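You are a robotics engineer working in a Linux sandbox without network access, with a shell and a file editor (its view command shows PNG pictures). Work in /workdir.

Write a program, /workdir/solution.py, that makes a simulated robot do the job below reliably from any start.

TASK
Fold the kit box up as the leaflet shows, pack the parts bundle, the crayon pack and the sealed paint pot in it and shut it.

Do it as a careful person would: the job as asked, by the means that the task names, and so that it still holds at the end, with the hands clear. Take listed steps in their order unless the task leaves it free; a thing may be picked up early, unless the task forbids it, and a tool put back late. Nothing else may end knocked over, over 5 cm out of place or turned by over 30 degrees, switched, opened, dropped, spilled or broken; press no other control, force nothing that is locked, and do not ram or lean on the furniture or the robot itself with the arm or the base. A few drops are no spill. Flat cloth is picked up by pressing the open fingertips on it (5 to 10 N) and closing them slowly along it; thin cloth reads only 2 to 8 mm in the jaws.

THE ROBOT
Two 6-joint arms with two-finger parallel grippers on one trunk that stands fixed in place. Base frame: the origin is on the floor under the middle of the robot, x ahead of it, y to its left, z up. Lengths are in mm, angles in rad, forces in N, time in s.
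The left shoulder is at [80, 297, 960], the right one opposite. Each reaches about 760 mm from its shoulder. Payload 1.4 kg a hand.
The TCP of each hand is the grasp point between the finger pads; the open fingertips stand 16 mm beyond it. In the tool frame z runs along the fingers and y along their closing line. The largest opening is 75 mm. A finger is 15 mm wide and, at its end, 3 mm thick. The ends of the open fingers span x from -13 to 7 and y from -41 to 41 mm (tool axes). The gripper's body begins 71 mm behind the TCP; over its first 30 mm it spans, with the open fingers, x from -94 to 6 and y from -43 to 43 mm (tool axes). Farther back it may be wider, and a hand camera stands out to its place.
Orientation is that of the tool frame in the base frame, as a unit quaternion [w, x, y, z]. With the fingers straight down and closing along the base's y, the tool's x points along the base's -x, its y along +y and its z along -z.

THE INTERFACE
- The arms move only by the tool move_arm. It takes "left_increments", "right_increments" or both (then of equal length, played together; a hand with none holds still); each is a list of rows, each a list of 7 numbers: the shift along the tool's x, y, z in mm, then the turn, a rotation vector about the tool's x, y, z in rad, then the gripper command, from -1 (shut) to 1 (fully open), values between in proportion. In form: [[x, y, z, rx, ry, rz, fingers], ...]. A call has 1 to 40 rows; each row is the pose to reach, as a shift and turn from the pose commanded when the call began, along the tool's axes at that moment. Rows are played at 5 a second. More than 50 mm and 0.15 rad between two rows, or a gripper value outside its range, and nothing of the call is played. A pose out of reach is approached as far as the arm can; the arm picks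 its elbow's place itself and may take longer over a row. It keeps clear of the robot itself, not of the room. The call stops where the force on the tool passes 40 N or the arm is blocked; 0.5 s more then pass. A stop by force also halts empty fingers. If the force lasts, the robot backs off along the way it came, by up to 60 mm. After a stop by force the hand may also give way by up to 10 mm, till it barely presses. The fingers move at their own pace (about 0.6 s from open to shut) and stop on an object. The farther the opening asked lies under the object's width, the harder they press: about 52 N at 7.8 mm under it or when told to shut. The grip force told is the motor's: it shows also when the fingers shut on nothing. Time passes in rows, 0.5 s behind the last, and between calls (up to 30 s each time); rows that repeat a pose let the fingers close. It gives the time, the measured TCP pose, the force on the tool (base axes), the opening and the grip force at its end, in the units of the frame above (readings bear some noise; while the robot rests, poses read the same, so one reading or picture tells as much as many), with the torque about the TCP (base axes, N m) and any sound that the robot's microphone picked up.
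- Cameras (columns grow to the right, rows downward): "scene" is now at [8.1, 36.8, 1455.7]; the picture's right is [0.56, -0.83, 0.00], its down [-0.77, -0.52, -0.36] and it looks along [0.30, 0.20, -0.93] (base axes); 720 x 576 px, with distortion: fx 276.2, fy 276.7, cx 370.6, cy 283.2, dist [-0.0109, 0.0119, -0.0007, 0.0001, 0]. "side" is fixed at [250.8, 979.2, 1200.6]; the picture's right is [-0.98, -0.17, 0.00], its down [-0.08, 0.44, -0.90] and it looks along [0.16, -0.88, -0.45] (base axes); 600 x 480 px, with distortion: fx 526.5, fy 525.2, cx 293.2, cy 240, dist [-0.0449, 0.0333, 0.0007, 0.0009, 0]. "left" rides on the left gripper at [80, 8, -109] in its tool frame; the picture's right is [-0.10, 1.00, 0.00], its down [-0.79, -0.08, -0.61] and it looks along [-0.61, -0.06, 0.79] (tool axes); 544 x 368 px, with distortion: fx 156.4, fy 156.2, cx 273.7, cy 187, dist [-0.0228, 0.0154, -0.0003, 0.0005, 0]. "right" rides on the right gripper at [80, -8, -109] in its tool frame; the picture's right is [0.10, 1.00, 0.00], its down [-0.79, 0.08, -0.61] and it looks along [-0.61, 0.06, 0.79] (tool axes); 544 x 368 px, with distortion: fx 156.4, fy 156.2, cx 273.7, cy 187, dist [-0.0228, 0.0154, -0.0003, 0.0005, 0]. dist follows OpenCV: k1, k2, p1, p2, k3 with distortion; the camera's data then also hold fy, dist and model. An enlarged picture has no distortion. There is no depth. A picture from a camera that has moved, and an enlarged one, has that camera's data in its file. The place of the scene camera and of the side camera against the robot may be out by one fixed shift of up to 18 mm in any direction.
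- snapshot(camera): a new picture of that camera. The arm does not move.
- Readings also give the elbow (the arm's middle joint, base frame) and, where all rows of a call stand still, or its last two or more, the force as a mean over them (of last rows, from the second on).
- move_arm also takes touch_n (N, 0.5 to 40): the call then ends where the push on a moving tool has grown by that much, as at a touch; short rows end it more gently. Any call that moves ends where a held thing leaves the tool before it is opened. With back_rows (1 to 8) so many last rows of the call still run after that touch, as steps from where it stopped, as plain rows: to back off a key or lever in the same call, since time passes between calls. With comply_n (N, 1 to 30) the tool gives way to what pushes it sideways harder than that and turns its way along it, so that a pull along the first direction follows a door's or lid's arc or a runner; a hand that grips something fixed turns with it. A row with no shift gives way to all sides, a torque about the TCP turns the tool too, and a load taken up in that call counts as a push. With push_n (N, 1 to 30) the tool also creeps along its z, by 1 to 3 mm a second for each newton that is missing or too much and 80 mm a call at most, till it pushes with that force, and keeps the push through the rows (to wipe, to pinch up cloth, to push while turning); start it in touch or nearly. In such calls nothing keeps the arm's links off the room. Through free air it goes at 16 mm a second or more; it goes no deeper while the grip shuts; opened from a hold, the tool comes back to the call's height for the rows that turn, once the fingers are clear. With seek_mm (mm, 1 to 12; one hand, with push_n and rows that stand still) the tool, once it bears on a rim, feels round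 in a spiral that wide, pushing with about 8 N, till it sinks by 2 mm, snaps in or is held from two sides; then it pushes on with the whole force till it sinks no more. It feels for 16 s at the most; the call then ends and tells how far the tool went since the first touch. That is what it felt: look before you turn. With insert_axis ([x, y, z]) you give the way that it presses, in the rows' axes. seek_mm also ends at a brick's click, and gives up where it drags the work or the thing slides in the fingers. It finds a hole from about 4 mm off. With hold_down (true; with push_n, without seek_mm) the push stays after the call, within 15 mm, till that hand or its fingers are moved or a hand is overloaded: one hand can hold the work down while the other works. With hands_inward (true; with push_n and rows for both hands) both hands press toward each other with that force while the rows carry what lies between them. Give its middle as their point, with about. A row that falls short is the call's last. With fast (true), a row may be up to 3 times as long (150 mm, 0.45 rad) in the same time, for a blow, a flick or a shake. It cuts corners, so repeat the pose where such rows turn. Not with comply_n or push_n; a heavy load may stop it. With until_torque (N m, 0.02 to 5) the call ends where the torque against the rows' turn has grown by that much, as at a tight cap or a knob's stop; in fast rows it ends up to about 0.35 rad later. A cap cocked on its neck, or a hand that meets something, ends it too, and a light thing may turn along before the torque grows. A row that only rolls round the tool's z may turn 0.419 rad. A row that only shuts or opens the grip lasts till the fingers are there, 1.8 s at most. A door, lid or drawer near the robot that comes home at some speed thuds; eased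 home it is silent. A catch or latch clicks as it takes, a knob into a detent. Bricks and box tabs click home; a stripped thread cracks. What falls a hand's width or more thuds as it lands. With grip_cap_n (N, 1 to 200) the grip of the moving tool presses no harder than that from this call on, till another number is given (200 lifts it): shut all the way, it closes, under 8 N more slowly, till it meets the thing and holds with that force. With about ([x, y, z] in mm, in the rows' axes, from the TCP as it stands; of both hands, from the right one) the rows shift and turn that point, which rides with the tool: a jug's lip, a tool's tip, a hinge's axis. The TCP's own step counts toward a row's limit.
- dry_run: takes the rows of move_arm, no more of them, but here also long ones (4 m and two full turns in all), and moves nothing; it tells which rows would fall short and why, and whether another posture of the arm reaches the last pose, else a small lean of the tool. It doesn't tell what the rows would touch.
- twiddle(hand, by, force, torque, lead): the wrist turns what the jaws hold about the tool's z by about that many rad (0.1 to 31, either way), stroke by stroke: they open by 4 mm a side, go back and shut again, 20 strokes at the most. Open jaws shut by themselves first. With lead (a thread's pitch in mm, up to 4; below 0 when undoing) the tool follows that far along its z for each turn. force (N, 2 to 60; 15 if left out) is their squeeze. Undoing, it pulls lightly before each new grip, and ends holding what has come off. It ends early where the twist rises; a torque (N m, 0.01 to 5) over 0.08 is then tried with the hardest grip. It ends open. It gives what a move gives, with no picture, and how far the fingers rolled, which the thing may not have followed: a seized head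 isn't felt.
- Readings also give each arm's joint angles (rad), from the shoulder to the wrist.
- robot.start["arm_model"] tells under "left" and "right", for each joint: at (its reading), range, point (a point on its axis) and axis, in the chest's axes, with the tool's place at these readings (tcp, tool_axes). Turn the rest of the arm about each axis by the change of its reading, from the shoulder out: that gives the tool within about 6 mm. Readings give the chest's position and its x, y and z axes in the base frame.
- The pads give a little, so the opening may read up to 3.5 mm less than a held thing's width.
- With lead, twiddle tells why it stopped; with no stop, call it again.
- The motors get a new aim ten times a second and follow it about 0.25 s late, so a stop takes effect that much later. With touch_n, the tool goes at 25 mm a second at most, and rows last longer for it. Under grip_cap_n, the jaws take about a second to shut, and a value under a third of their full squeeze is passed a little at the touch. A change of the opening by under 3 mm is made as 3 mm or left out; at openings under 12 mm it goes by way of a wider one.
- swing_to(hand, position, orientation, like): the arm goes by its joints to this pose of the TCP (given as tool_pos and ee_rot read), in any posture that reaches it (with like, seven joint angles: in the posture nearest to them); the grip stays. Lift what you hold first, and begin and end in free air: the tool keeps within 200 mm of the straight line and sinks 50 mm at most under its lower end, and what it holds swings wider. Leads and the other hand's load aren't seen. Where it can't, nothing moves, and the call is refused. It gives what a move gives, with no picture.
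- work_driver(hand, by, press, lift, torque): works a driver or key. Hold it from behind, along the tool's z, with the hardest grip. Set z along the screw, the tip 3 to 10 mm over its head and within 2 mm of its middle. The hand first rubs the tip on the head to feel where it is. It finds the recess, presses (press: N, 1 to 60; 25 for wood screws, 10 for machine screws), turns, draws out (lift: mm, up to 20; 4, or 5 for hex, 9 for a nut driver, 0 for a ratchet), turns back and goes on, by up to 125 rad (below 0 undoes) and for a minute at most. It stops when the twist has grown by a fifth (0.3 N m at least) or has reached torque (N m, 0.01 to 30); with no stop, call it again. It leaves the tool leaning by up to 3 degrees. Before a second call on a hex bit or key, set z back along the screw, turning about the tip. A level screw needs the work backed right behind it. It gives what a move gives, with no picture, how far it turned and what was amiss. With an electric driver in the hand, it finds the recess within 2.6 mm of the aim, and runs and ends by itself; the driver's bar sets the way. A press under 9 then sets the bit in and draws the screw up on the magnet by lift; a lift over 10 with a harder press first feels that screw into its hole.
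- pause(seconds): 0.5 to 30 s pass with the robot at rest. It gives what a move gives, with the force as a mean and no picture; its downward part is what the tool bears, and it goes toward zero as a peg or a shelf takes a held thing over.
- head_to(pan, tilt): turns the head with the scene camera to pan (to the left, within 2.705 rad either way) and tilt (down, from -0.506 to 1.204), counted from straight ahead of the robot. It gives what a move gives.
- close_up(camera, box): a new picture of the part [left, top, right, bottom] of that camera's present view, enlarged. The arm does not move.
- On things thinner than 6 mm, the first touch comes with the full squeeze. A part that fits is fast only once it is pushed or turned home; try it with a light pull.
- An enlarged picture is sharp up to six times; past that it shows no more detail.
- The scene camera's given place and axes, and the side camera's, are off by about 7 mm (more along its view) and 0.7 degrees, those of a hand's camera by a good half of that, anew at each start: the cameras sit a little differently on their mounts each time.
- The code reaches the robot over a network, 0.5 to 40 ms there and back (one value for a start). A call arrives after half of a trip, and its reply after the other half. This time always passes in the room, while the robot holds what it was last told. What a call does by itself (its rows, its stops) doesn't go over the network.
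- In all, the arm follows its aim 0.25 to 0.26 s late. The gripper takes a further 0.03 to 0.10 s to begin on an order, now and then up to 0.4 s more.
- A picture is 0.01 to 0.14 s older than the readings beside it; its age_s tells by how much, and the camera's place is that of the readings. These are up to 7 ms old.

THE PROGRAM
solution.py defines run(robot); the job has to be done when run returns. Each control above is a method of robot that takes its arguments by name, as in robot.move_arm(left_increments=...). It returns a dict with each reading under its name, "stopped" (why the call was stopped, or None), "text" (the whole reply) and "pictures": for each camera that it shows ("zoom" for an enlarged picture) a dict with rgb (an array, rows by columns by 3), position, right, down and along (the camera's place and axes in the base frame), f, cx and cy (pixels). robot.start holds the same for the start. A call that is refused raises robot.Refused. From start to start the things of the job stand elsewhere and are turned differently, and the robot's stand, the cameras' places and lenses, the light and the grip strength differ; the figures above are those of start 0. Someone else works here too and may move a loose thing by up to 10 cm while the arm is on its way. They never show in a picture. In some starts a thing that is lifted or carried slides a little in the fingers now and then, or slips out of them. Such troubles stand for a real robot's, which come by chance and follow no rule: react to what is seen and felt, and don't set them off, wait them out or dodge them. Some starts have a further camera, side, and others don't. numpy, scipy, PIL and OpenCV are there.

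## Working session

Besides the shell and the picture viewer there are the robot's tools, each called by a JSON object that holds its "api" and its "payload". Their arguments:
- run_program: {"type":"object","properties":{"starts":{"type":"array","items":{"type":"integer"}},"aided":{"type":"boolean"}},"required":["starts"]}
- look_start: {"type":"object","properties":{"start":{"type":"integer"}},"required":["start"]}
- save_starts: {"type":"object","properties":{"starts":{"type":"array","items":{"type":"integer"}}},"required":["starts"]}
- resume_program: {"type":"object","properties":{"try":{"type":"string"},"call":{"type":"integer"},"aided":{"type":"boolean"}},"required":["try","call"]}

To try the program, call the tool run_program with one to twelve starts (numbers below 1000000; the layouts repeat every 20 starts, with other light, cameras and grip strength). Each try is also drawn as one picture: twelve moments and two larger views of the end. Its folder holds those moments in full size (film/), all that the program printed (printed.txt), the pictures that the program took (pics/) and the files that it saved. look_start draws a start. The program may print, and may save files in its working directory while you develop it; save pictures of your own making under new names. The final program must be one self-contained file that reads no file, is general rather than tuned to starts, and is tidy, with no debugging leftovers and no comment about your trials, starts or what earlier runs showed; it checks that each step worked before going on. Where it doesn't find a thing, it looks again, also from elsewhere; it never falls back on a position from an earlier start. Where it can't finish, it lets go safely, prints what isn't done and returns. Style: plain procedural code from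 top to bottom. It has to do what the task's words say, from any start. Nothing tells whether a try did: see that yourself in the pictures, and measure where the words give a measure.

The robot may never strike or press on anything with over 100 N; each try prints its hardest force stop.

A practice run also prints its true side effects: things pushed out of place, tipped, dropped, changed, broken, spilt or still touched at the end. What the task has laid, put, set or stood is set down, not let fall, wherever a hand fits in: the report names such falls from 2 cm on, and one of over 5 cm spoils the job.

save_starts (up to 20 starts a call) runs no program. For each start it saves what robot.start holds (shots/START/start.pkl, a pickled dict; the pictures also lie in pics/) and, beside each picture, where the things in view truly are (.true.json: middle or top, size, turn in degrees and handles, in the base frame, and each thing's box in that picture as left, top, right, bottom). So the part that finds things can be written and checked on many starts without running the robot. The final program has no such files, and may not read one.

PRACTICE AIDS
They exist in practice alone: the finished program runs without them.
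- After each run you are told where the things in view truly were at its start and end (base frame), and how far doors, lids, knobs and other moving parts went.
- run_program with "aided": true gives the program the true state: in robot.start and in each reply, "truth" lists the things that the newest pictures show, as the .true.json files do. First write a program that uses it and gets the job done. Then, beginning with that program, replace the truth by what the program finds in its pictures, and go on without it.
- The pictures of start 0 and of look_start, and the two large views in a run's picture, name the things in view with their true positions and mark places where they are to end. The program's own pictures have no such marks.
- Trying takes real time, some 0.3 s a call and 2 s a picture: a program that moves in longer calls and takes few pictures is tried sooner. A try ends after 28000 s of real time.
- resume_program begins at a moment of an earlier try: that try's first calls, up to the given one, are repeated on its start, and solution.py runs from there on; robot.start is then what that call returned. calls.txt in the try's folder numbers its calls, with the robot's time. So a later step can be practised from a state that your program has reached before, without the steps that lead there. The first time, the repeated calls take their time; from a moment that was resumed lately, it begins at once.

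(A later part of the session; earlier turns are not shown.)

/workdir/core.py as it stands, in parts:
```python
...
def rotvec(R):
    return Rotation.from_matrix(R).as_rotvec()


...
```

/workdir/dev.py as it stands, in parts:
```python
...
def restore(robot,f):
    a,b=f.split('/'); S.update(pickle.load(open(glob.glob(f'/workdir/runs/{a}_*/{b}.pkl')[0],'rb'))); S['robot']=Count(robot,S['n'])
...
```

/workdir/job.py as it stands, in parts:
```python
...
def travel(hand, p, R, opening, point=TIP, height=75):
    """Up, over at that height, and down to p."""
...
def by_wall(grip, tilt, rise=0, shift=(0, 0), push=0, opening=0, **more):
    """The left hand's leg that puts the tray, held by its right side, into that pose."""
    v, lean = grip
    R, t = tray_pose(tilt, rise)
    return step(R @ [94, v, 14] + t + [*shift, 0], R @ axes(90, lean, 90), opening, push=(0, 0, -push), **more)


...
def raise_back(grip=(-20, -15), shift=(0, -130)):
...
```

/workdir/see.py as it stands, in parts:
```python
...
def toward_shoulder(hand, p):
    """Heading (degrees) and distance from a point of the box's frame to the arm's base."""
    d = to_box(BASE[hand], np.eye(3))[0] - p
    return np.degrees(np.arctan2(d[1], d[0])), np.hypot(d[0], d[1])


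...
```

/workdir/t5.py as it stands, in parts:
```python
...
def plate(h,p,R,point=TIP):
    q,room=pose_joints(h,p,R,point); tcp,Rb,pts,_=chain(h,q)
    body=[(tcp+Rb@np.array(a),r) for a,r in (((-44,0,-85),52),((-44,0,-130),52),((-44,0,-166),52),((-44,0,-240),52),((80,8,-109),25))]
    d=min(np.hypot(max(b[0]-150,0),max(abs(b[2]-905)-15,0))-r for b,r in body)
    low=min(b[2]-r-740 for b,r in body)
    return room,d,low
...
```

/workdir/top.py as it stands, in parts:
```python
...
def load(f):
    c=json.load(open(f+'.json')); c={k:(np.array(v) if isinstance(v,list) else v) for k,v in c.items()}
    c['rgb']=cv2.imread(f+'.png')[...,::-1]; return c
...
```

```bash
cd /workdir; cat job.py; cat solution.py
```

```text
from dev import *


def inner_tip(side, width):
    return (0, side * (width / 2 + 1.6), 16)


def outer_pad(side, width):
    return (0, -side * width / 2, 16)


def best_side(hand, poses):
    """Of the two ways round for the tool, the one that leaves the joints most room. poses(side): (p, R, point)."""
    return max((1, -1), key=lambda side: min(min(pose_joints(hand, *pose)[1] for pose in poses(side)), 0.5)
               - 0.02 * np.abs(pose_joints(hand, *poses(side)[0])[0] - S["goal"][hand]).max())


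def travel(hand, p, R, opening, point=TIP, height=75):
    """Up, over at that height, and down to p."""
    here = where(hand)
    if here[2] < height - 10:
        move(hand, [here[0], here[1], height], pace=40)
    anchor(hand)
    swing(hand, pose_joints(hand, [p[0], p[1], max(p[2], height)], R, point)[0], opening)
    if p[2] < height:
        move(hand, p, R, opening, point, pace=25)


def pin(hand, spot, R, opening, point, force=20):
    """Set one fingertip down on the card and press."""
    move(hand, spot + 5 * Z, R, opening, point, pace=12)
    settle(hand)
    follow(hand, step(spot - 2 * Z, R, opening, point, pace=3), step(spot, R, opening, point, (0, 0, -force), pace=4))


def width(hand):
    return S["reply"][hand + "_width"]


def crease(hand, hinge, inward, length, side, leans=(24, 36), inside=5, squeeze=20, hold=0):
    """With one fingertip on the card beside a hinge, the other lifts the edge beyond it."""
    R = lambda lean: axes(inward + 90 * side, lean, inward)
    tip = lambda w=None: inner_tip(side, width(hand) if w is None else w)
    down = (0, 0, -27)
    spot, span = hinge + inside * heading(inward), length + inside - 3.2
    pin(hand, spot, R(-3.3), span + 7, tip(span + 7), 27)
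    follow(hand, *[step(spot, None, span + k, tip(span + max(k, 0)), down, wait=2 * (k == -9)) for k in (3.7, 0.4, -3, -9)],
           grip_cap_n=squeeze)
    for lean in leans:
        move(hand, spot, R(lean), span - 9, tip(), down, pace=12, wait=hold * (lean == leans[-1]))
    say(hand, str(lean), tip())
    follow(hand, step(spot, None, None, tip(), pace=10), step(spot + 16 * Z, None, None, tip(), pace=8)); say(hand, "up", tip())


def scoop(hand, hinge, inward, length, side, most):
    """Take a slightly raised panel by its rim, and fold it over to that angle."""
    n = heading(inward)
    R = lambda lean: axes(inward + 90 * side, lean, inward)
    foot, w = hinge * [1, 1, 0], length + 7
    move(hand, foot - (length + 3) * n + 22 * Z, R(-6), w, outer_pad(side, w), pace=20)
    move(hand, foot - (length + 3) * n + 6 * Z, R(-6), w, outer_pad(side, w), pace=10)
    settle(hand)
    move(hand, foot - (length + 1) * n, R(-6), w, outer_pad(side, w), pace=3, wait=1)
    follow(hand, step(foot - (length - 4) * n + 1 * Z, R(-6), 26, outer_pad(side, 26), pace=4, wait=2),
           step(foot - (length - 9) * n + 7 * Z, R(-6), 14, outer_pad(side, 14), pace=4, wait=2), grip_cap_n=200)
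    rim = lambda angle: foot + 1.35 * Z + (length - 12) * (np.sin(np.radians(angle)) * Z - np.cos(np.radians(angle)) * n)
    follow(hand, step(foot - 10 * n + (length - 19) * Z, R(-4), 0, pace=7), step(rim(85), R(-4), 0, pace=7, wait=1)); say(hand, "pinch")
    follow(hand, *[step(rim(angle), R(angle - 90), 0, pace=20) for angle in (105, most)], step(rim(most), wait=4)); say(hand, "over")
    follow(hand, *[step(rim(angle), R(angle - 90), 0, pace=25) for angle in (105, 80)], step(rim(80), None, 44, wait=2),
           step(rim(80) + 32 * Z, None, 44)); say(hand, "off")


def overbend(hand, hinge, inward, length, side, most):
    """One fingertip holds the card down while the other lays a standing panel far over, so that it springs back to upright."""
    gap, poses = length + 5, []
    for angle in (40, 52, 70, 85, 100, 115, 130, (130 + most) / 2, most):
        lean = np.interp(angle, [40, 70, 130, 148, 170], [0, 20, 40, 40, 24])
        closing, along, face = (heading(d)[:2] for d in (180 - lean, 180 - angle, 270 - angle))
        corner = CARD / 2 * face - [gap, CARD / 2 + 3.3 * np.sin(np.radians(lean))]
        w = (corner + length * along) @ closing if angle - 90 <= lean else corner @ face / (closing @ face)
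        poses.append((axes(inward + 90 * side, lean, inward), w, inner_tip(side, w)))
    spot, down = hinge + (gap + 1.6) * heading(inward), (0, 0, -27)
    move(hand, spot + (length + 12) * Z, *poses[0])
    pin(hand, spot, *poses[0], 27); say(hand, "pin", poses[0][2])
    for k in (1, 4, 7):
        follow(hand, *[step(spot, *pose, down, pace=15) for pose in poses[k:k + 3]], grip_cap_n=200); say(hand, "bend", poses[min(k + 2, 8)][2])
    follow(hand, step(spot, *poses[-1], down, wait=25), *[step(spot, *poses[k], down) for k in (6, 4, 2, 1)],
           step(spot, *poses[1], pace=15), step(spot + (length + 12) * Z, *poses[1], pace=15)); say(hand, "off")
    return poses


def fold_up(hand, name, most):
    _, (u, v), lies, outline = PANELS[name]
    hinge, inward = np.array([u, v, CARD]), lies + 180
    length = max(np.subtract(outline, (u, v)) @ heading(lies)[:2])
    side = best_side(hand, lambda side: [(hinge + z * Z, axes(inward + 90 * side, lean, inward), TIP)
                                         for z, lean in ((0, -6), (20, 40))])
    travel(hand, hinge + 55 * Z, axes(inward + 90 * side), length + 9, inner_tip(side, length + 9))
    tlook(hand, ["lid"])
    crease(hand, hinge, inward, length, side)
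    scoop(hand, hinge, inward, length, side, 118)
    S["angle"][name] = 60
    tlook(hand, ["lid", name])
    overbend(hand, hinge, inward, length, side, most)
    S["angle"][name] = 88
    tlook(hand, ["lid", name])


EAR_PATHS = {  # From the wall's corner, inward and outward: the pinned tip, the lean, and the other tip's way and tilt.
    "front": ((55, 12), 5, ((-21, 12, 0), (-14, 20, 0), (-7, 28, 0), (1, 33, 0), (9, 35, 0), (15, 35, 0), (21, 33, 0), (26, 29, 0),
                            (28, 24, 0), (28, 18, 0), (26, 12, 0), (21, 2, 0), (18, -5, 0))),
    "back": ((55, -3), 7, ((-16, 22, 20), (-7, 30, 26), (2, 35, 30), (10, 36, 30), (17, 34, 30), (24, 30, 30), (29, 23, 30),
                           (31, 14, 27), (29, 4, 20), (26, -6, 10), (22, -15, 3), (18, -22, 0), (15.5, -25, 0)))}


def fold_ear(hand, which, end):
    """One fingertip holds the card down while the other goes round the ear's hinge."""
    flip = np.array([1 if which == "left" else -1, 1 if end == "back" else -1])
    pivot, lean, path = EAR_PATHS[end]
    spot, poses = np.array([*(flip * (np.array([-94, 78.1]) + pivot)), CARD]), []
    for x, y, tilt in path:
        d = flip * np.subtract(pivot, (x, y))
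        way, w = np.degrees(np.arctan2(d[1], d[0])), np.hypot(*d) / np.cos(np.radians(lean)) - 1.6
        poses.append((axes(way + 90 * flip[0], lean, way) @ rot(-np.radians(tilt) * Y), w,
                      np.add(inner_tip(flip[0], w), [min(tilt, 6), 0, 0])))
    travel(hand, spot + 50 * Z, *poses[0])
    tlook(hand, [which + " side"])
    pin(hand, spot, *poses[0], 16); say(hand, "pin", poses[0][2])
    for k in (1, 4, 7, 10):
        follow(hand, *[step(spot, *pose, (0, 0, -16), pace=15) for pose in poses[k:k + 3]], grip_cap_n=200); say(hand, "sweep", poses[k + 2][2])
    follow(hand, step(spot, *poses[-1], (0, 0, -16), wait=25), *[step(spot, *pose, (0, 0, -16), pace=25) for pose in poses[11:6:-1]],
           step(spot, *poses[7], pace=15), step(spot + 50 * Z, *poses[7], pace=15)); say(hand, "off")
    S["angle"][f"{which} {end} ear"] = 80
    tlook(hand, [which + " side", f"{which} {end} ear"])


def hold_base(spot):
    """The left hand keeps the box from sliding."""
    back = toward_shoulder("left", spot)[0]
    R = axes(back, 15, back)
    travel("left", spot + 25 * Z, R, 0)
    pin("left", spot, R, 0, (6, 0, 16), 27); say("left", "hold")


def facing(lean, aside, turn=0):
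    """The right hand's axes at the front wall: closing across it, leaning out by `lean` and to the left by `aside`."""
    return rot(np.radians(turn) * Z) @ rot(np.radians(lean) * X) @ axes(180, aside, 180)


def front_lean():
    return next((a for a in range(10, 40, 5) if min(pose_joints("right", [-25, v, z], facing(lean, a))[1]
                                                    for v, z, lean in ((-126, 110, 10), (-94, 55, 5), (-75, 10, 0))) > 0.12), 40)


def together(legs, **options):
    """Both hands follow their legs, row for row."""
    return send({hand: motor_rows(hand, path_goals(hand, legs[hand])) for hand in legs}, **options)


def tipped(tilt, push=(0, 0, 0), pace=25.0, out=18):
    """The left hand's leg that tips the box, held by its right side, about the lid's hinge."""
    R, pivot = rot(-np.radians(tilt) * X), np.array([0, 121.0, 0])
    lean = rot(np.radians(out) * Y)
    return step(pivot + R @ ([94, 54, 1] + lean @ (10 * Z) - pivot), R @ lean @ axes(90, 22, 90), 0, push=push, pace=pace)


def hold_side():
    hand, p, R = "left", tipped(0)["p"], tipped(0)["R"]
    travel(hand, p - 58 * R[:, 2], R, 40)
    tlook(hand, ["right side"])
    follow(hand, step(p + 5 * Z, R, 40, pace=15), step(p, R, 30, pace=5), step(p, R, 0, wait=3), grip_cap_n=200); say(hand, "side")


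def raise_front(u=-25.0):
    """The left hand tips the box and lowers it again past the right hand's fingers."""
    hand, aside = "right", front_lean()
    R = lambda lean: facing(lean, aside)
    nose = (6, 3.3, 16)
    follow("left", *[tipped(t) for t in (8, 16, 24, 32)]); say("left", "tipped")
    pic((0, -40, 60), 150)
    travel(hand, np.array([u, -150, 190.0]), R(10), 0, nose, 190)
    follow(hand, step([u, -140, 108], R(10), 0, nose), step([u, -126, 108], R(10), 0, nose)); say(hand, "beside", nose)
    pic((0, -40, 60), 150)
    keep("tipped")
    path = np.array([(32, -126, 108, 10), (24, -120, 104, 10), (16, -115, 92, 10), (8, -106, 76, 8), (0, -94, 55, 5)])
    for a, b in zip(path, path[1:]):
        rows = np.linspace(a, b, 4)[1:]
        together({"left": [tipped(t, (0, -2, 0), pace=99) for t, _, _, _ in rows],
                  hand: [step([u, v, z], R(lean), 0, nose, (0, 2, 2), pace=99) for _, v, z, lean in rows]}); say(hand, "lower", nose)
    follow("left", tipped(0, (0, -2, -8))); say("left", "down")
    pic((0, -40, 40), 130)
    keep("raised")


def guide(hand, legs, lag, within=3.5, tries=2, shift=lambda: 0, tag="guide"):
    """Follow the legs against a load: the aim is led on by what the hand has fallen short. Gives that lead."""
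    for leg in legs:
        for _ in range(tries):
            follow(hand, dict(leg, p=leg["p"] + shift() + lag))
            miss = leg["p"] + shift() - where(hand, leg["point"])
            lag = np.clip(lag + 0.8 * miss, -30, 30)
            say(hand, f"{tag} {miss.round()}", leg["point"])
            if np.linalg.norm(miss) < within:
                break
    return lag


def roll_over(u=-25.0):
    hand, aside = "right", front_lean()
    R = facing(0, aside)
    nose = lambda w: (6, w / 2 + 3.3, 16)
    leg = lambda v, z, w, push=(0, 0, 0), **more: step([u, v, z], R, w, nose(w), push, pace=7, **more)
    arc = lambda a, force: leg(-82.5 + 30 * np.sin(np.radians(a)), 39 + 30 * np.cos(np.radians(a)), 40,
                               force * np.array([0, np.cos(np.radians(a + 15)), -np.sin(np.radians(a + 15))]))
    follow("left", tipped(0, (0, -4, -12), out=-1)); say("left", "upright")
    lag = guide(hand, [arc(0, 3), arc(20, 6.5), arc(36, 7.5)], np.zeros(3), tries=2, tag="over")
    lag = guide(hand, [leg(-65, 53, 40, (0, 4, -11)), leg(-65, 45, 40, (0, 3, -15)), leg(-65, 39, 40, (0, 2, -18), wait=3)], lag, tries=3, tag="top")
    pic((0, -80, 30), 110)
    keep("over")
    lag[2] = 0
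    lag = guide(hand, [leg(-56, 38, 38, (0, 1, -9))], lag, tag="out")
    lag[1] = 0
    guide(hand, [leg(-55, 28, 34, (0, -1, -8)), leg(-57, 18, 27, (0, 0, -7)), leg(-59, 11, 22, (0, 0, -5))], lag, tag="die")
    pic((0, -80, 30), 110)
    keep("die")
    follow(hand, *[step([u, -78, 9], R, w, (6, 0, 16), (0, 0, -8), pace=4, wait=1) for w in (18, 14, 10)], grip_cap_n=200); say(hand, "closed", (6, 0, 16))
    move(hand, [u, -78, 9], R, 0, (6, 0, 16), (0, 0, -8), wait=3); say(hand, "squeeze", (6, 0, 16))
    pic((0, -80, 30), 110)


def by_wall(grip, tilt, rise=0, shift=(0, 0), push=0, opening=0, **more):
    """The left hand's leg that puts the tray, held by its right side, into that pose."""
    v, lean = grip
    R, t = tray_pose(tilt, rise)
    return step(R @ [94, v, 14] + t + [*shift, 0], R @ axes(90, lean, 90), opening, push=(0, 0, -push), **more)


def take_wall(grip, tilt=0):
    hand = "left"
    leg = lambda: by_wall(grip, S["angle"]["back wall"] if tilt else 0)
    travel(hand, leg()["p"] - 60 * leg()["R"][:, 2], leg()["R"], 40, height=150 if tilt else 75)
    tlook(hand, ["back wall"])
    p, R = leg()["p"], leg()["R"]
    follow(hand, step(p - 6 * R[:, 2], R, 40, pace=15), step(p, R, 30, pace=5), step(p, R, 0, wait=3), grip_cap_n=200); say(hand, "wall")


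def leave_wall(grip, tilt=0):
    leg = by_wall(grip, tilt, opening=40, wait=3)
    follow("left", leg, dict(leg, p=leg["p"] - 60 * leg["R"][:, 2], wait=0)); say("left", "left")


def raise_back(grip=(-20, -15), shift=(0, -130)):
    hand = "left"
    take_wall(grip)
    follow(hand, by_wall(grip, 14, 12), by_wall(grip, 28, 22, (0, -30)), by_wall(grip, 30, 24, shift)); say(hand, "slid")
    shift_box(np.eye(3), np.array([*shift, 0]))
    for tilt, rise, push in ((45, 15, 4), (60, 4, 7), (78, 0, 9), (93, 0, 9)):
        follow(hand, by_wall(grip, tilt, rise, push=push, pace=18)); say(hand, f"tilt {tilt} {by_wall(grip, tilt, rise)['p']}")
    pic((0, 60, 60), 130)
    follow(hand, by_wall(grip, 93, push=9, wait=25), by_wall(grip, 70, push=3), by_wall(grip, 48)); say(hand, "back")
    leave_wall(grip, 48)
    S["angle"].update({"rocked": 1, "back wall": 45})
    tlook(hand, ["back wall", "lid"])
import sys; sys.path.insert(0,'/workdir')
from job import *
def run(robot):
    restore(robot,'068/back')
    raise_back()
    pic((0,100,40),130)
    keep('rocked')
```

View /workdir/pics/leaf.png

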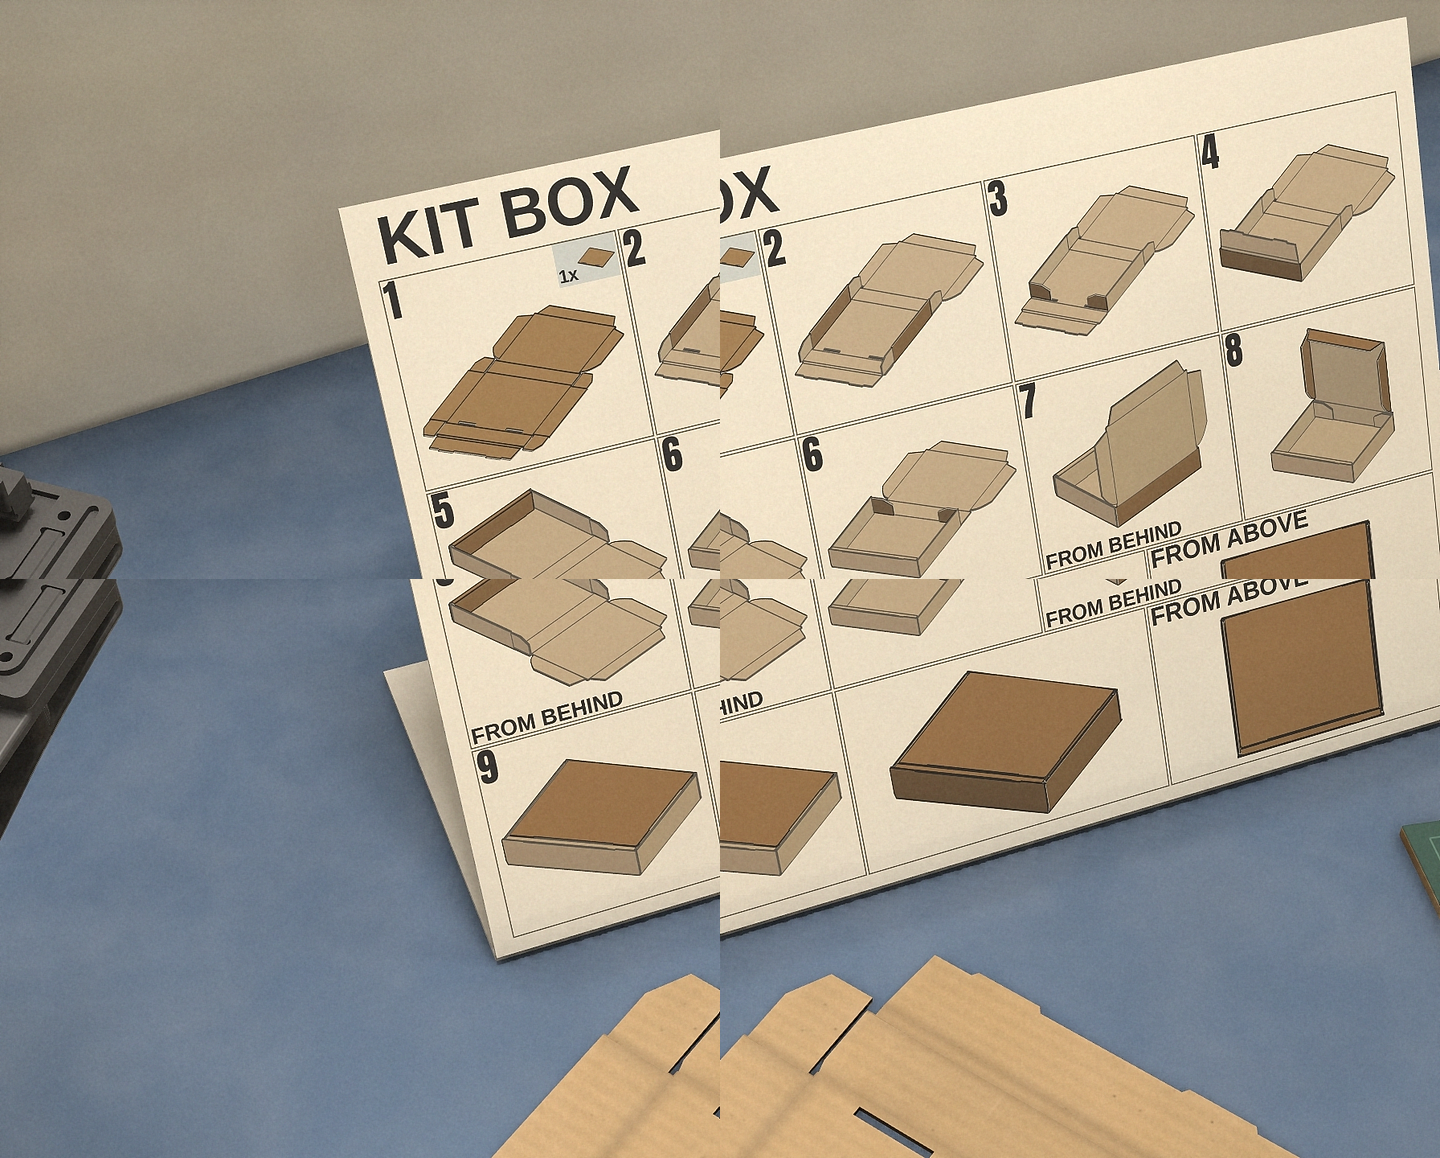

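View /workdir/pics/top.png

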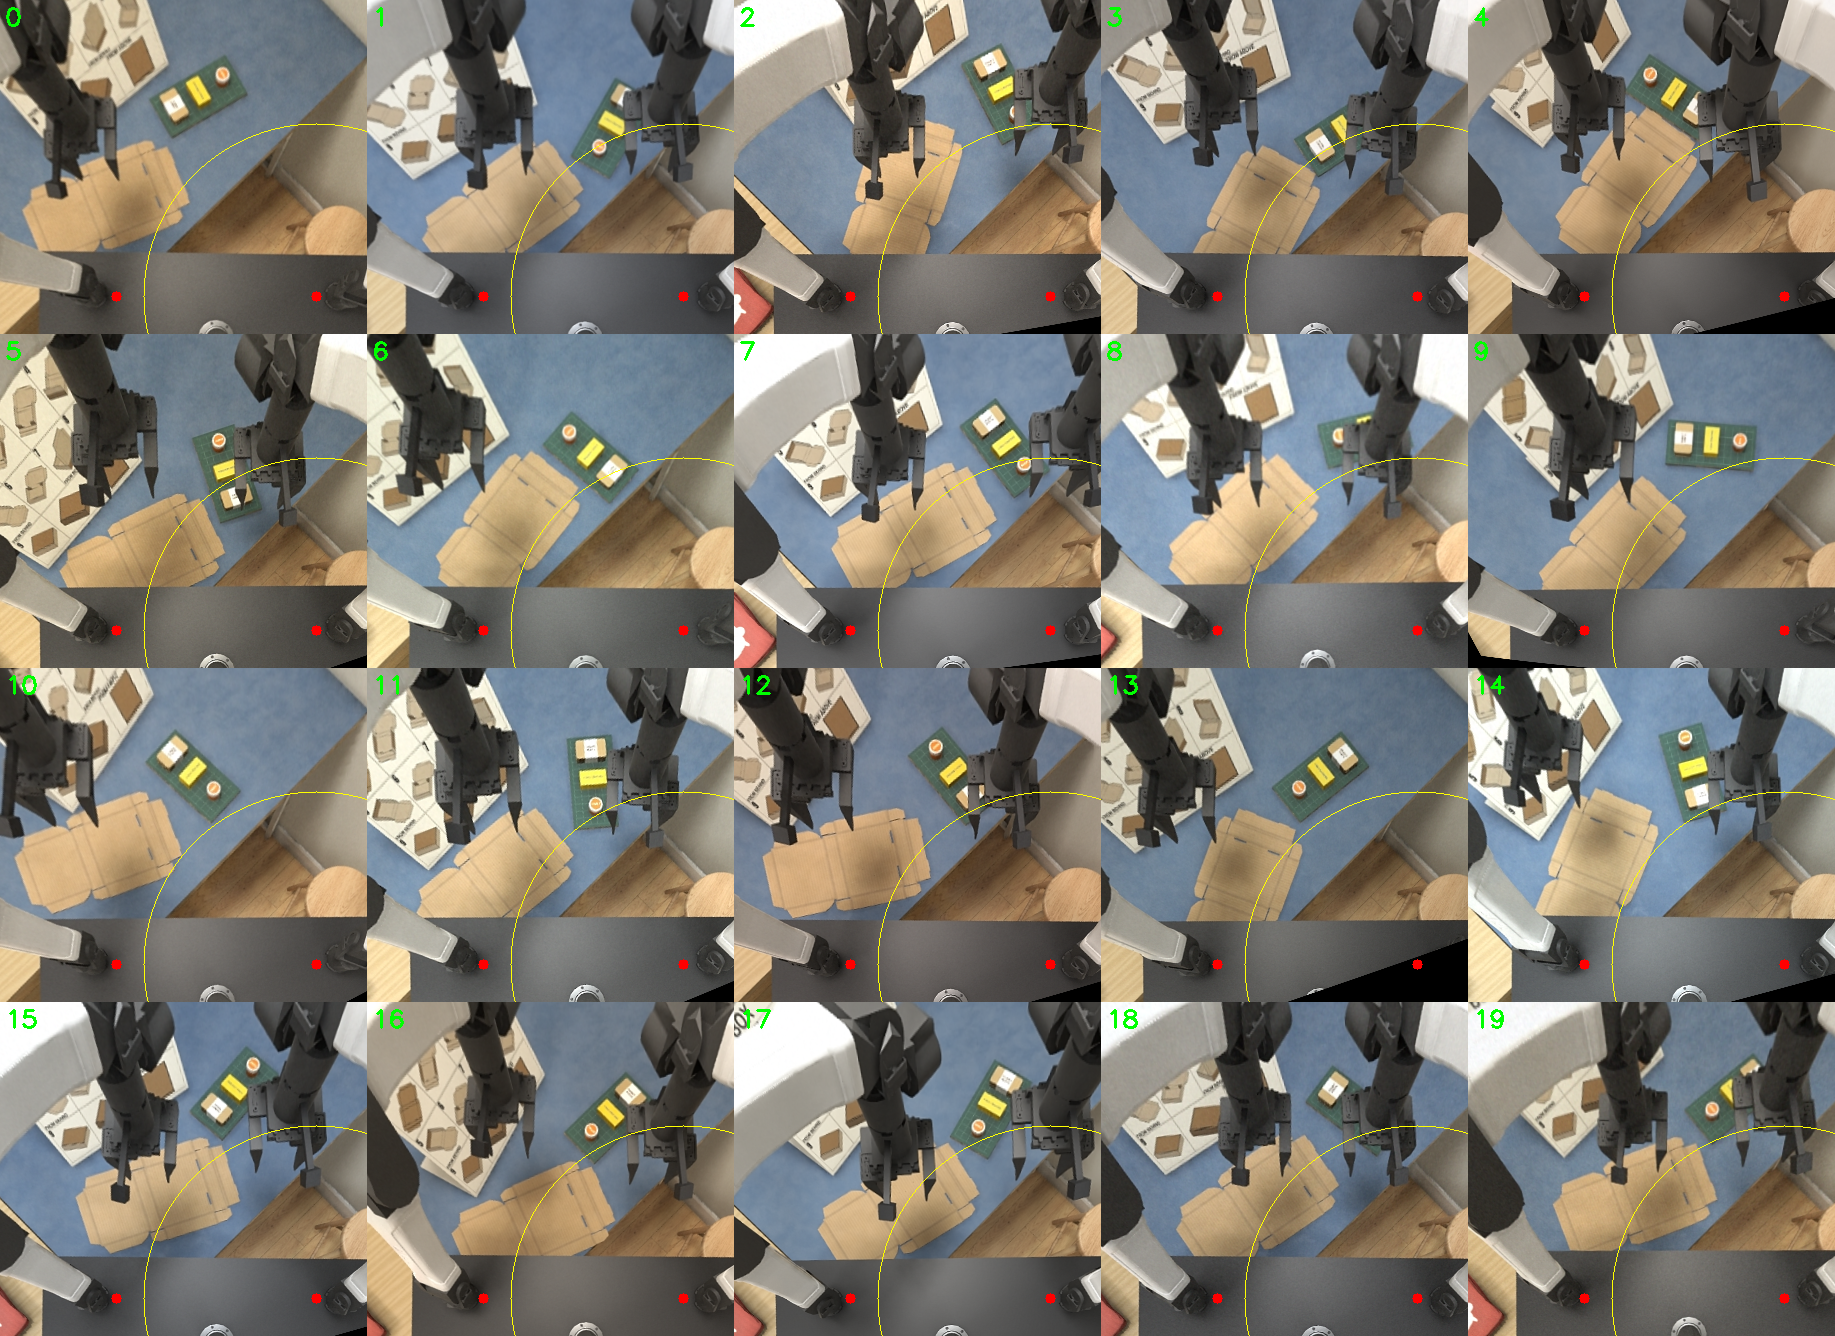

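```bash
cd /workdir; cat reach.py t5.py show.sh; ls runs | tail -5; python3 -c "
import numpy as np; np.set_printoptions(precision=0,suppress=True); print(np.load('truepose.npy').round(1))"
```

```text
from job import *
TP=np.load('truepose.npy')
def setup(k):
    x,y,a=TP[k][:3]
    if abs(a)<3.2: a=np.degrees(a)
    S.update(offset={h:np.zeros(6) for h in HANDS},nudge={h:np.zeros(3) for h in HANDS},box=(rot(Z*np.radians(a)),np.array([x,y,740.])))
    return x,y,a
from reach import *
import itertools
def rocked(beta,L,v,lean,du,hv,z=14):
    R=rot(-np.radians(beta)*X); c=np.array([0,81.5,0.])
    return np.array([du,hv+37-37*np.cos(np.radians(L)),37*np.sin(np.radians(L))])+R@(np.array([94,v,z])-c), R@axes(90,lean,90)
def plate(h,p,R,point=TIP):
    q,room=pose_joints(h,p,R,point); tcp,Rb,pts,_=chain(h,q)
    body=[(tcp+Rb@np.array(a),r) for a,r in (((-44,0,-85),52),((-44,0,-130),52),((-44,0,-166),52),((-44,0,-240),52),((80,8,-109),25))]
    d=min(np.hypot(max(b[0]-150,0),max(abs(b[2]-905)-15,0))-r for b,r in body)
    low=min(b[2]-r-740 for b,r in body)
    return room,d,low
if __name__=='__main__':
  for k in range(20):
    setup(k); best=[]
    for v,lean,du,hv in itertools.product((-30,-10,10),(-25,-15,-5,5),(0,-25),(-95,-60,-25,10,45,81)):
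        r=[plate('left',*rocked(b,L,v,lean,d,h)) for b,L,d,h in ((0,0,0,81.5),(30,25,du,hv),(60,0,du,hv),(93,0,du,hv))]
        m=np.min(r,axis=0); best.append((min(m[0],m[1]/100,(m[2]-8)/60),v,lean,du,hv,m.round(2).tolist()))
    best.sort(reverse=True)
    print(k,'%.0f %.0f'%toward_shoulder('left',np.zeros(3)),'%.2f'%best[0][0],best[0][1:],[ '%.2f %d'%(b[0],b[4]) for b in best if b[1:4]==(-10,-15,0)][:1])
#!/bin/bash
# show.sh pattern : lines of the newest run
d=$(ls -d runs/* | tail -1); grep -E "$1" $d/printed.txt | cut -c1-170
065_start18
066_start18
067_start18
068_start18
069_start18
[[360. 256.   0.]
 [347. 184.   1.]
 [422. 123.   1.]
 [324. 158.   1.]
 [431. 137.   1.]
 [300. 151.   0.]
 [407. 192.   1.]
 [380.  55.   0.]
 [393. 165.   1.]
 [341. 171.   1.]
 [404. 273.   0.]
 [336. 211.   1.]
 [363. 231.   0.]
 [333. 202.   1.]
 [377. 249.   1.]
 [390. 110.   0.]
 [311.  93.   0.]
 [368.  93.   0.]
 [376. 122.   1.]
 [366.  97.   0.]]
```

```bash
cd /workdir; cat > t6.py <<'EOF'
from t5 import *
class Rb: start=None; Refused=None
restore(Rb,'068/back')
print(S['box'][1],np.degrees(rotvec(S['box'][0])),toward_shoulder('left',np.zeros(3)),np.degrees(S['offset']['left']))
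out=[]
for v,lean,pre,sv in itertools.product((-40,-30,-20,-10,0,10),(-25,-20,-15,-10,-5,0),(0,),(-130,-100,-70)):
    g=(v,lean)
    legs=[by_wall(g,0),by_wall(g,14,12),by_wall(g,30,24,(0,sv)),by_wall(g,60,4,(0,sv)),by_wall(g,93,0,(0,sv))]
    r=[plate('left',l['p'],l['R']) for l in legs]+[plate('left',legs[0]['p']-36*legs[0]['R'][:,2],legs[0]['R'])]
    m=np.min(r,axis=0); out.append((round(min(m[0],m[1]/100,(m[2]-8)/60),2),g,sv,np.round([x[0] for x in r],2).tolist(),m[1:].round().tolist()))
out.sort(reverse=True)
for o in out[:12]: print(o)
EOF
python3 t6.py
```

```text
[385.2 124.5 739.8] [ 0.   0.  34.8] (np.float64(116.86405731457901), np.float64(369.53678494865386)) [-1.1 -0.2  1.1  1.8 -0.9 -0.2]
(np.float64(0.08), (-20, -10), -70, [0.17, 0.66, 0.76, 0.95, 0.16, 0.08], [102.0, 13.0])
(np.float64(0.08), (-20, -10), -100, [0.17, 0.66, 0.53, 1.0, 0.14, 0.08], [119.0, 13.0])
(np.float64(0.08), (-20, -10), -130, [0.17, 0.66, 0.29, 1.03, 0.16, 0.08], [136.0, 13.0])
(np.float64(-0.01), (-30, -10), -70, [0.09, 0.6, 0.68, 0.97, 0.2, -0.01], [102.0, 23.0])
(np.float64(-0.01), (-30, -10), -100, [0.09, 0.6, 0.45, 1.0, 0.19, -0.01], [119.0, 23.0])
(np.float64(-0.01), (-30, -10), -130, [0.09, 0.6, 0.2, 1.04, 0.2, -0.01], [136.0, 23.0])
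(np.float64(-0.03), (-10, -15), -70, [0.08, 0.57, 0.66, 1.01, 0.42, -0.03], [106.0, 15.0])
(np.float64(-0.03), (-10, -15), -100, [0.08, 0.57, 0.42, 1.05, 0.38, -0.03], [124.0, 15.0])
(np.float64(-0.03), (-10, -15), -130, [0.08, 0.57, 0.17, 1.08, 0.37, -0.03], [141.0, 15.0])
(np.float64(-0.03), (-40, -5), -130, [0.18, 0.7, 0.31, 0.99, -0.03, 0.11], [132.0, 21.0])
(np.float64(-0.06), (10, -20), -70, [0.08, 0.52, 0.64, 1.04, 0.55, -0.06], [112.0, 7.0])
(np.float64(-0.06), (10, -20), -100, [0.08, 0.52, 0.4, 1.11, 0.54, -0.06], [130.0, 7.0])
```

```bash
cd /workdir; python3 - <<'EOF'
import re
s=open('job.py').read()
s=s.replace('''travel(hand, leg()["p"] - 60 * leg()["R"][:, 2], leg()["R"], 40, height=150 if tilt else 75)''','''travel(hand, leg()["p"] - 38 * leg()["R"][:, 2], leg()["R"], 40, height=150 if tilt else 52)''')
s=s.replace("def raise_back(grip=(-20, -15), shift=(0, -130)):","def raise_back(grip=(-20, -10), shift=(0, -110)):")
open('job.py','w').write(s)
EOF
cat solution.py
```

```text
import sys; sys.path.insert(0,'/workdir')
from job import *
def run(robot):
    restore(robot,'068/back')
    raise_back()
    pic((0,100,40),130)
    keep('rocked')
```

{"api": "resume_program", "payload": {"try": "068_start18", "call": 200, "aided": true}}

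```text
start 18: the program ran to its end; ended at 350 s after 15 calls; force stops 0; side effects: none; picture: runs/070_start18/film.png
truly, at the start (base frame, mm): kit box middle [376.0, 122.0, 741.0], turned 35.0 degrees; parts bundle middle [658.0, -39.0, 755.0], turned -37.0 degrees; kit box inside top [375.0, 123.0, 743.0], turned 35.0 degrees; crayon pack middle [610.0, -103.0, 755.0], turned -37.0 degrees; sealed paint pot middle [563.0, -168.0, 759.0], turned -37.0 degrees; kit box left side middle [284.0, 57.0, 741.0], turned to 0.0 degrees (shut 90.0, open 0.0); kit box left front ear middle [342.0, -25.0, 741.0], turned to 0.0 degrees (shut 90.0, open 0.0); kit box back wall middle [319.0, 204.0, 741.0], turned to -0.0 degrees (shut 90.0, open 0.0); kit box left back ear middle [227.0, 139.0, 741.0], turned to 0.0 degrees (shut 90.0, open 0.0); kit box front wall middle [434.0, 40.0, 741.0], turned to -0.0 degrees (shut 90.0, open 0.0); kit box wall top middle [446.0, 22.0, 741.0], turned to 0.0 degrees (shut 90.0, open 0.0); kit box right side middle [468.0, 187.0, 741.0], turned to 0.0 degrees (shut 90.0, open 0.0); kit box inner wall middle [459.0, 4.0, 741.0], turned to 0.0 degrees (shut 90.0, open 0.0); kit box lid middle [264.0, 282.0, 741.0], turned to 0.0 degrees (shut 90.0, open 0.0); kit box right back ear middle [411.0, 268.0, 741.0], turned to 0.0 degrees (shut 90.0, open 0.0); kit box left lid wing middle [178.0, 225.0, 741.0], turned to 0.0 degrees (shut 90.0, open 0.0)
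truly, at the end (base frame, mm): kit box middle [455.0, 36.0, 741.0], turned 33.0 degrees; parts bundle middle [658.0, -39.0, 755.0], turned -37.0 degrees; kit box inside top [454.0, 37.0, 743.0], turned 33.0 degrees; crayon pack middle [610.0, -103.0, 755.0], turned -37.0 degrees; sealed paint pot middle [563.0, -168.0, 759.0], turned -37.0 degrees; kit box right lid wing middle [456.0, 223.0, 830.0], turned to 1.3 degrees (shut 90.0, open 0.0); kit box right back ear middle [474.0, 140.0, 760.0], turned to 94.4 degrees (shut 90.0, open 0.0); kit box right side middle [533.0, 87.0, 760.0], turned to 90.7 degrees (shut 90.0, open 0.0); kit box lid middle [370.0, 166.0, 828.0], turned to 9.1 degrees (shut 90.0, open 0.0); kit box back wall middle [403.0, 115.0, 754.0], turned to 43.4 degrees (shut 90.0, open 0.0); kit box lid flap middle [340.0, 212.0, 900.0], turned to 1.3 degrees (shut 90.0, open 0.0); kit box wall top middle [498.0, -30.0, 779.0], turned to 81.0 degrees (shut 90.0, open 0.0); kit box inner wall middle [496.0, -27.0, 761.0], turned to 97.8 degrees (shut 90.0, open 0.0); kit box left back ear middle [352.0, 60.0, 760.0], turned to 94.5 degrees (shut 90.0, open 0.0); kit box front wall middle [500.0, -33.0, 760.0], turned to 89.3 degrees (shut 90.0, open 0.0); box leaflet middle [617.0, 320.0, 873.0], turned -56.0 degrees
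truly, parts that move: kit box left side turns from 90 (shut) to 0 (open) degrees: 0 at the start, 0 to 88.6 on the way, 88.6 at the end; kit box left front ear turns from 90 (shut) to 0 (open) degrees: 0 at the start, 0 to 89.4 on the way, 89.4 at the end; kit box back wall turns from 90 (shut) to 0 (open) degrees: -0 at the start, -0 to 91.5 on the way, 43.4 at the end; kit box left back ear turns from 90 (shut) to 0 (open) degrees: 0 at the start, 0 to 103.9 on the way, 94.5 at the end; kit box front wall turns from 90 (shut) to 0 (open) degrees: -0 at the start, -0 to 89.3 on the way, 89.3 at the end; kit box wall top turns from 90 (shut) to 0 (open) degrees: 0 at the start, 0 to 81 on the way, 81 at the end; kit box right side turns from 90 (shut) to 0 (open) degrees: 0 at the start, 0 to 91 on the way, 90.7 at the end; kit box inner wall turns from 90 (shut) to 0 (open) degrees: 0 at the start, 0 to 97.8 on the way, 97.8 at the end
  look 92 [1.  0.7 1.4] -0.7 BW=-3
wall l [ 93.4 -17.8   9.6] lean [  0. -11.] F [ 3. -4.  0.] w1.9 g58  box 393,123,743 34 t1
slid l [  93.8 -100.    76.9] lean [-0. 19.] F [0. 2. 0.] w1.9 g58 BW=8 LID=18 box 442,53,802 33 t29
tilt 45 [94.  19.9 91.6] l [92.8 27.8 86.6] lean [-0. 33.] F [ 5. -8.  3.] w1.9 g58 BW=26 LID=17 box 433,61,808 33 t43
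tilt 60 [94.  41.8 98.2] l [91.  48.8 89.6] lean [ 0. 47.] F [ 3. -6.  4.] w1.9 g58 BW=58 LID=9 box 425,73,812 33 t58
tilt 78 [ 94.   72.8 103.3] l [91.2 79.9 97.7] lean [-0. 66.] F [-3.  4. 14.] w1.9 g58 BW=77 box 414,95,824 33 t77
tilt 93 [ 94.   99.4 102. ] l [ 90.8 103.4 100.8] lean [ 0. 83.] F [-2.  1. 16.] w1.9 g58 LBE=104 RBE=104 BW=91 box 403,112,826 32 t93
back l [94.6 23.5 84.2] lean [ 0. 38.] F [-4.  5. -1.] w1.9 g58 LBE=94 RBE=94 BW=42 box 439,59,806 33 t47
left l [ 94.4  58.5 133.1] lean [ 0. 38.] F [ 1. -3. -0.] w39.9 g0  box 455,36,741 33 t0
  look 28 [ 5.7 -8.3 -0. ] -0.5 BW=40 LID=9
KEEP rocked call 215
```

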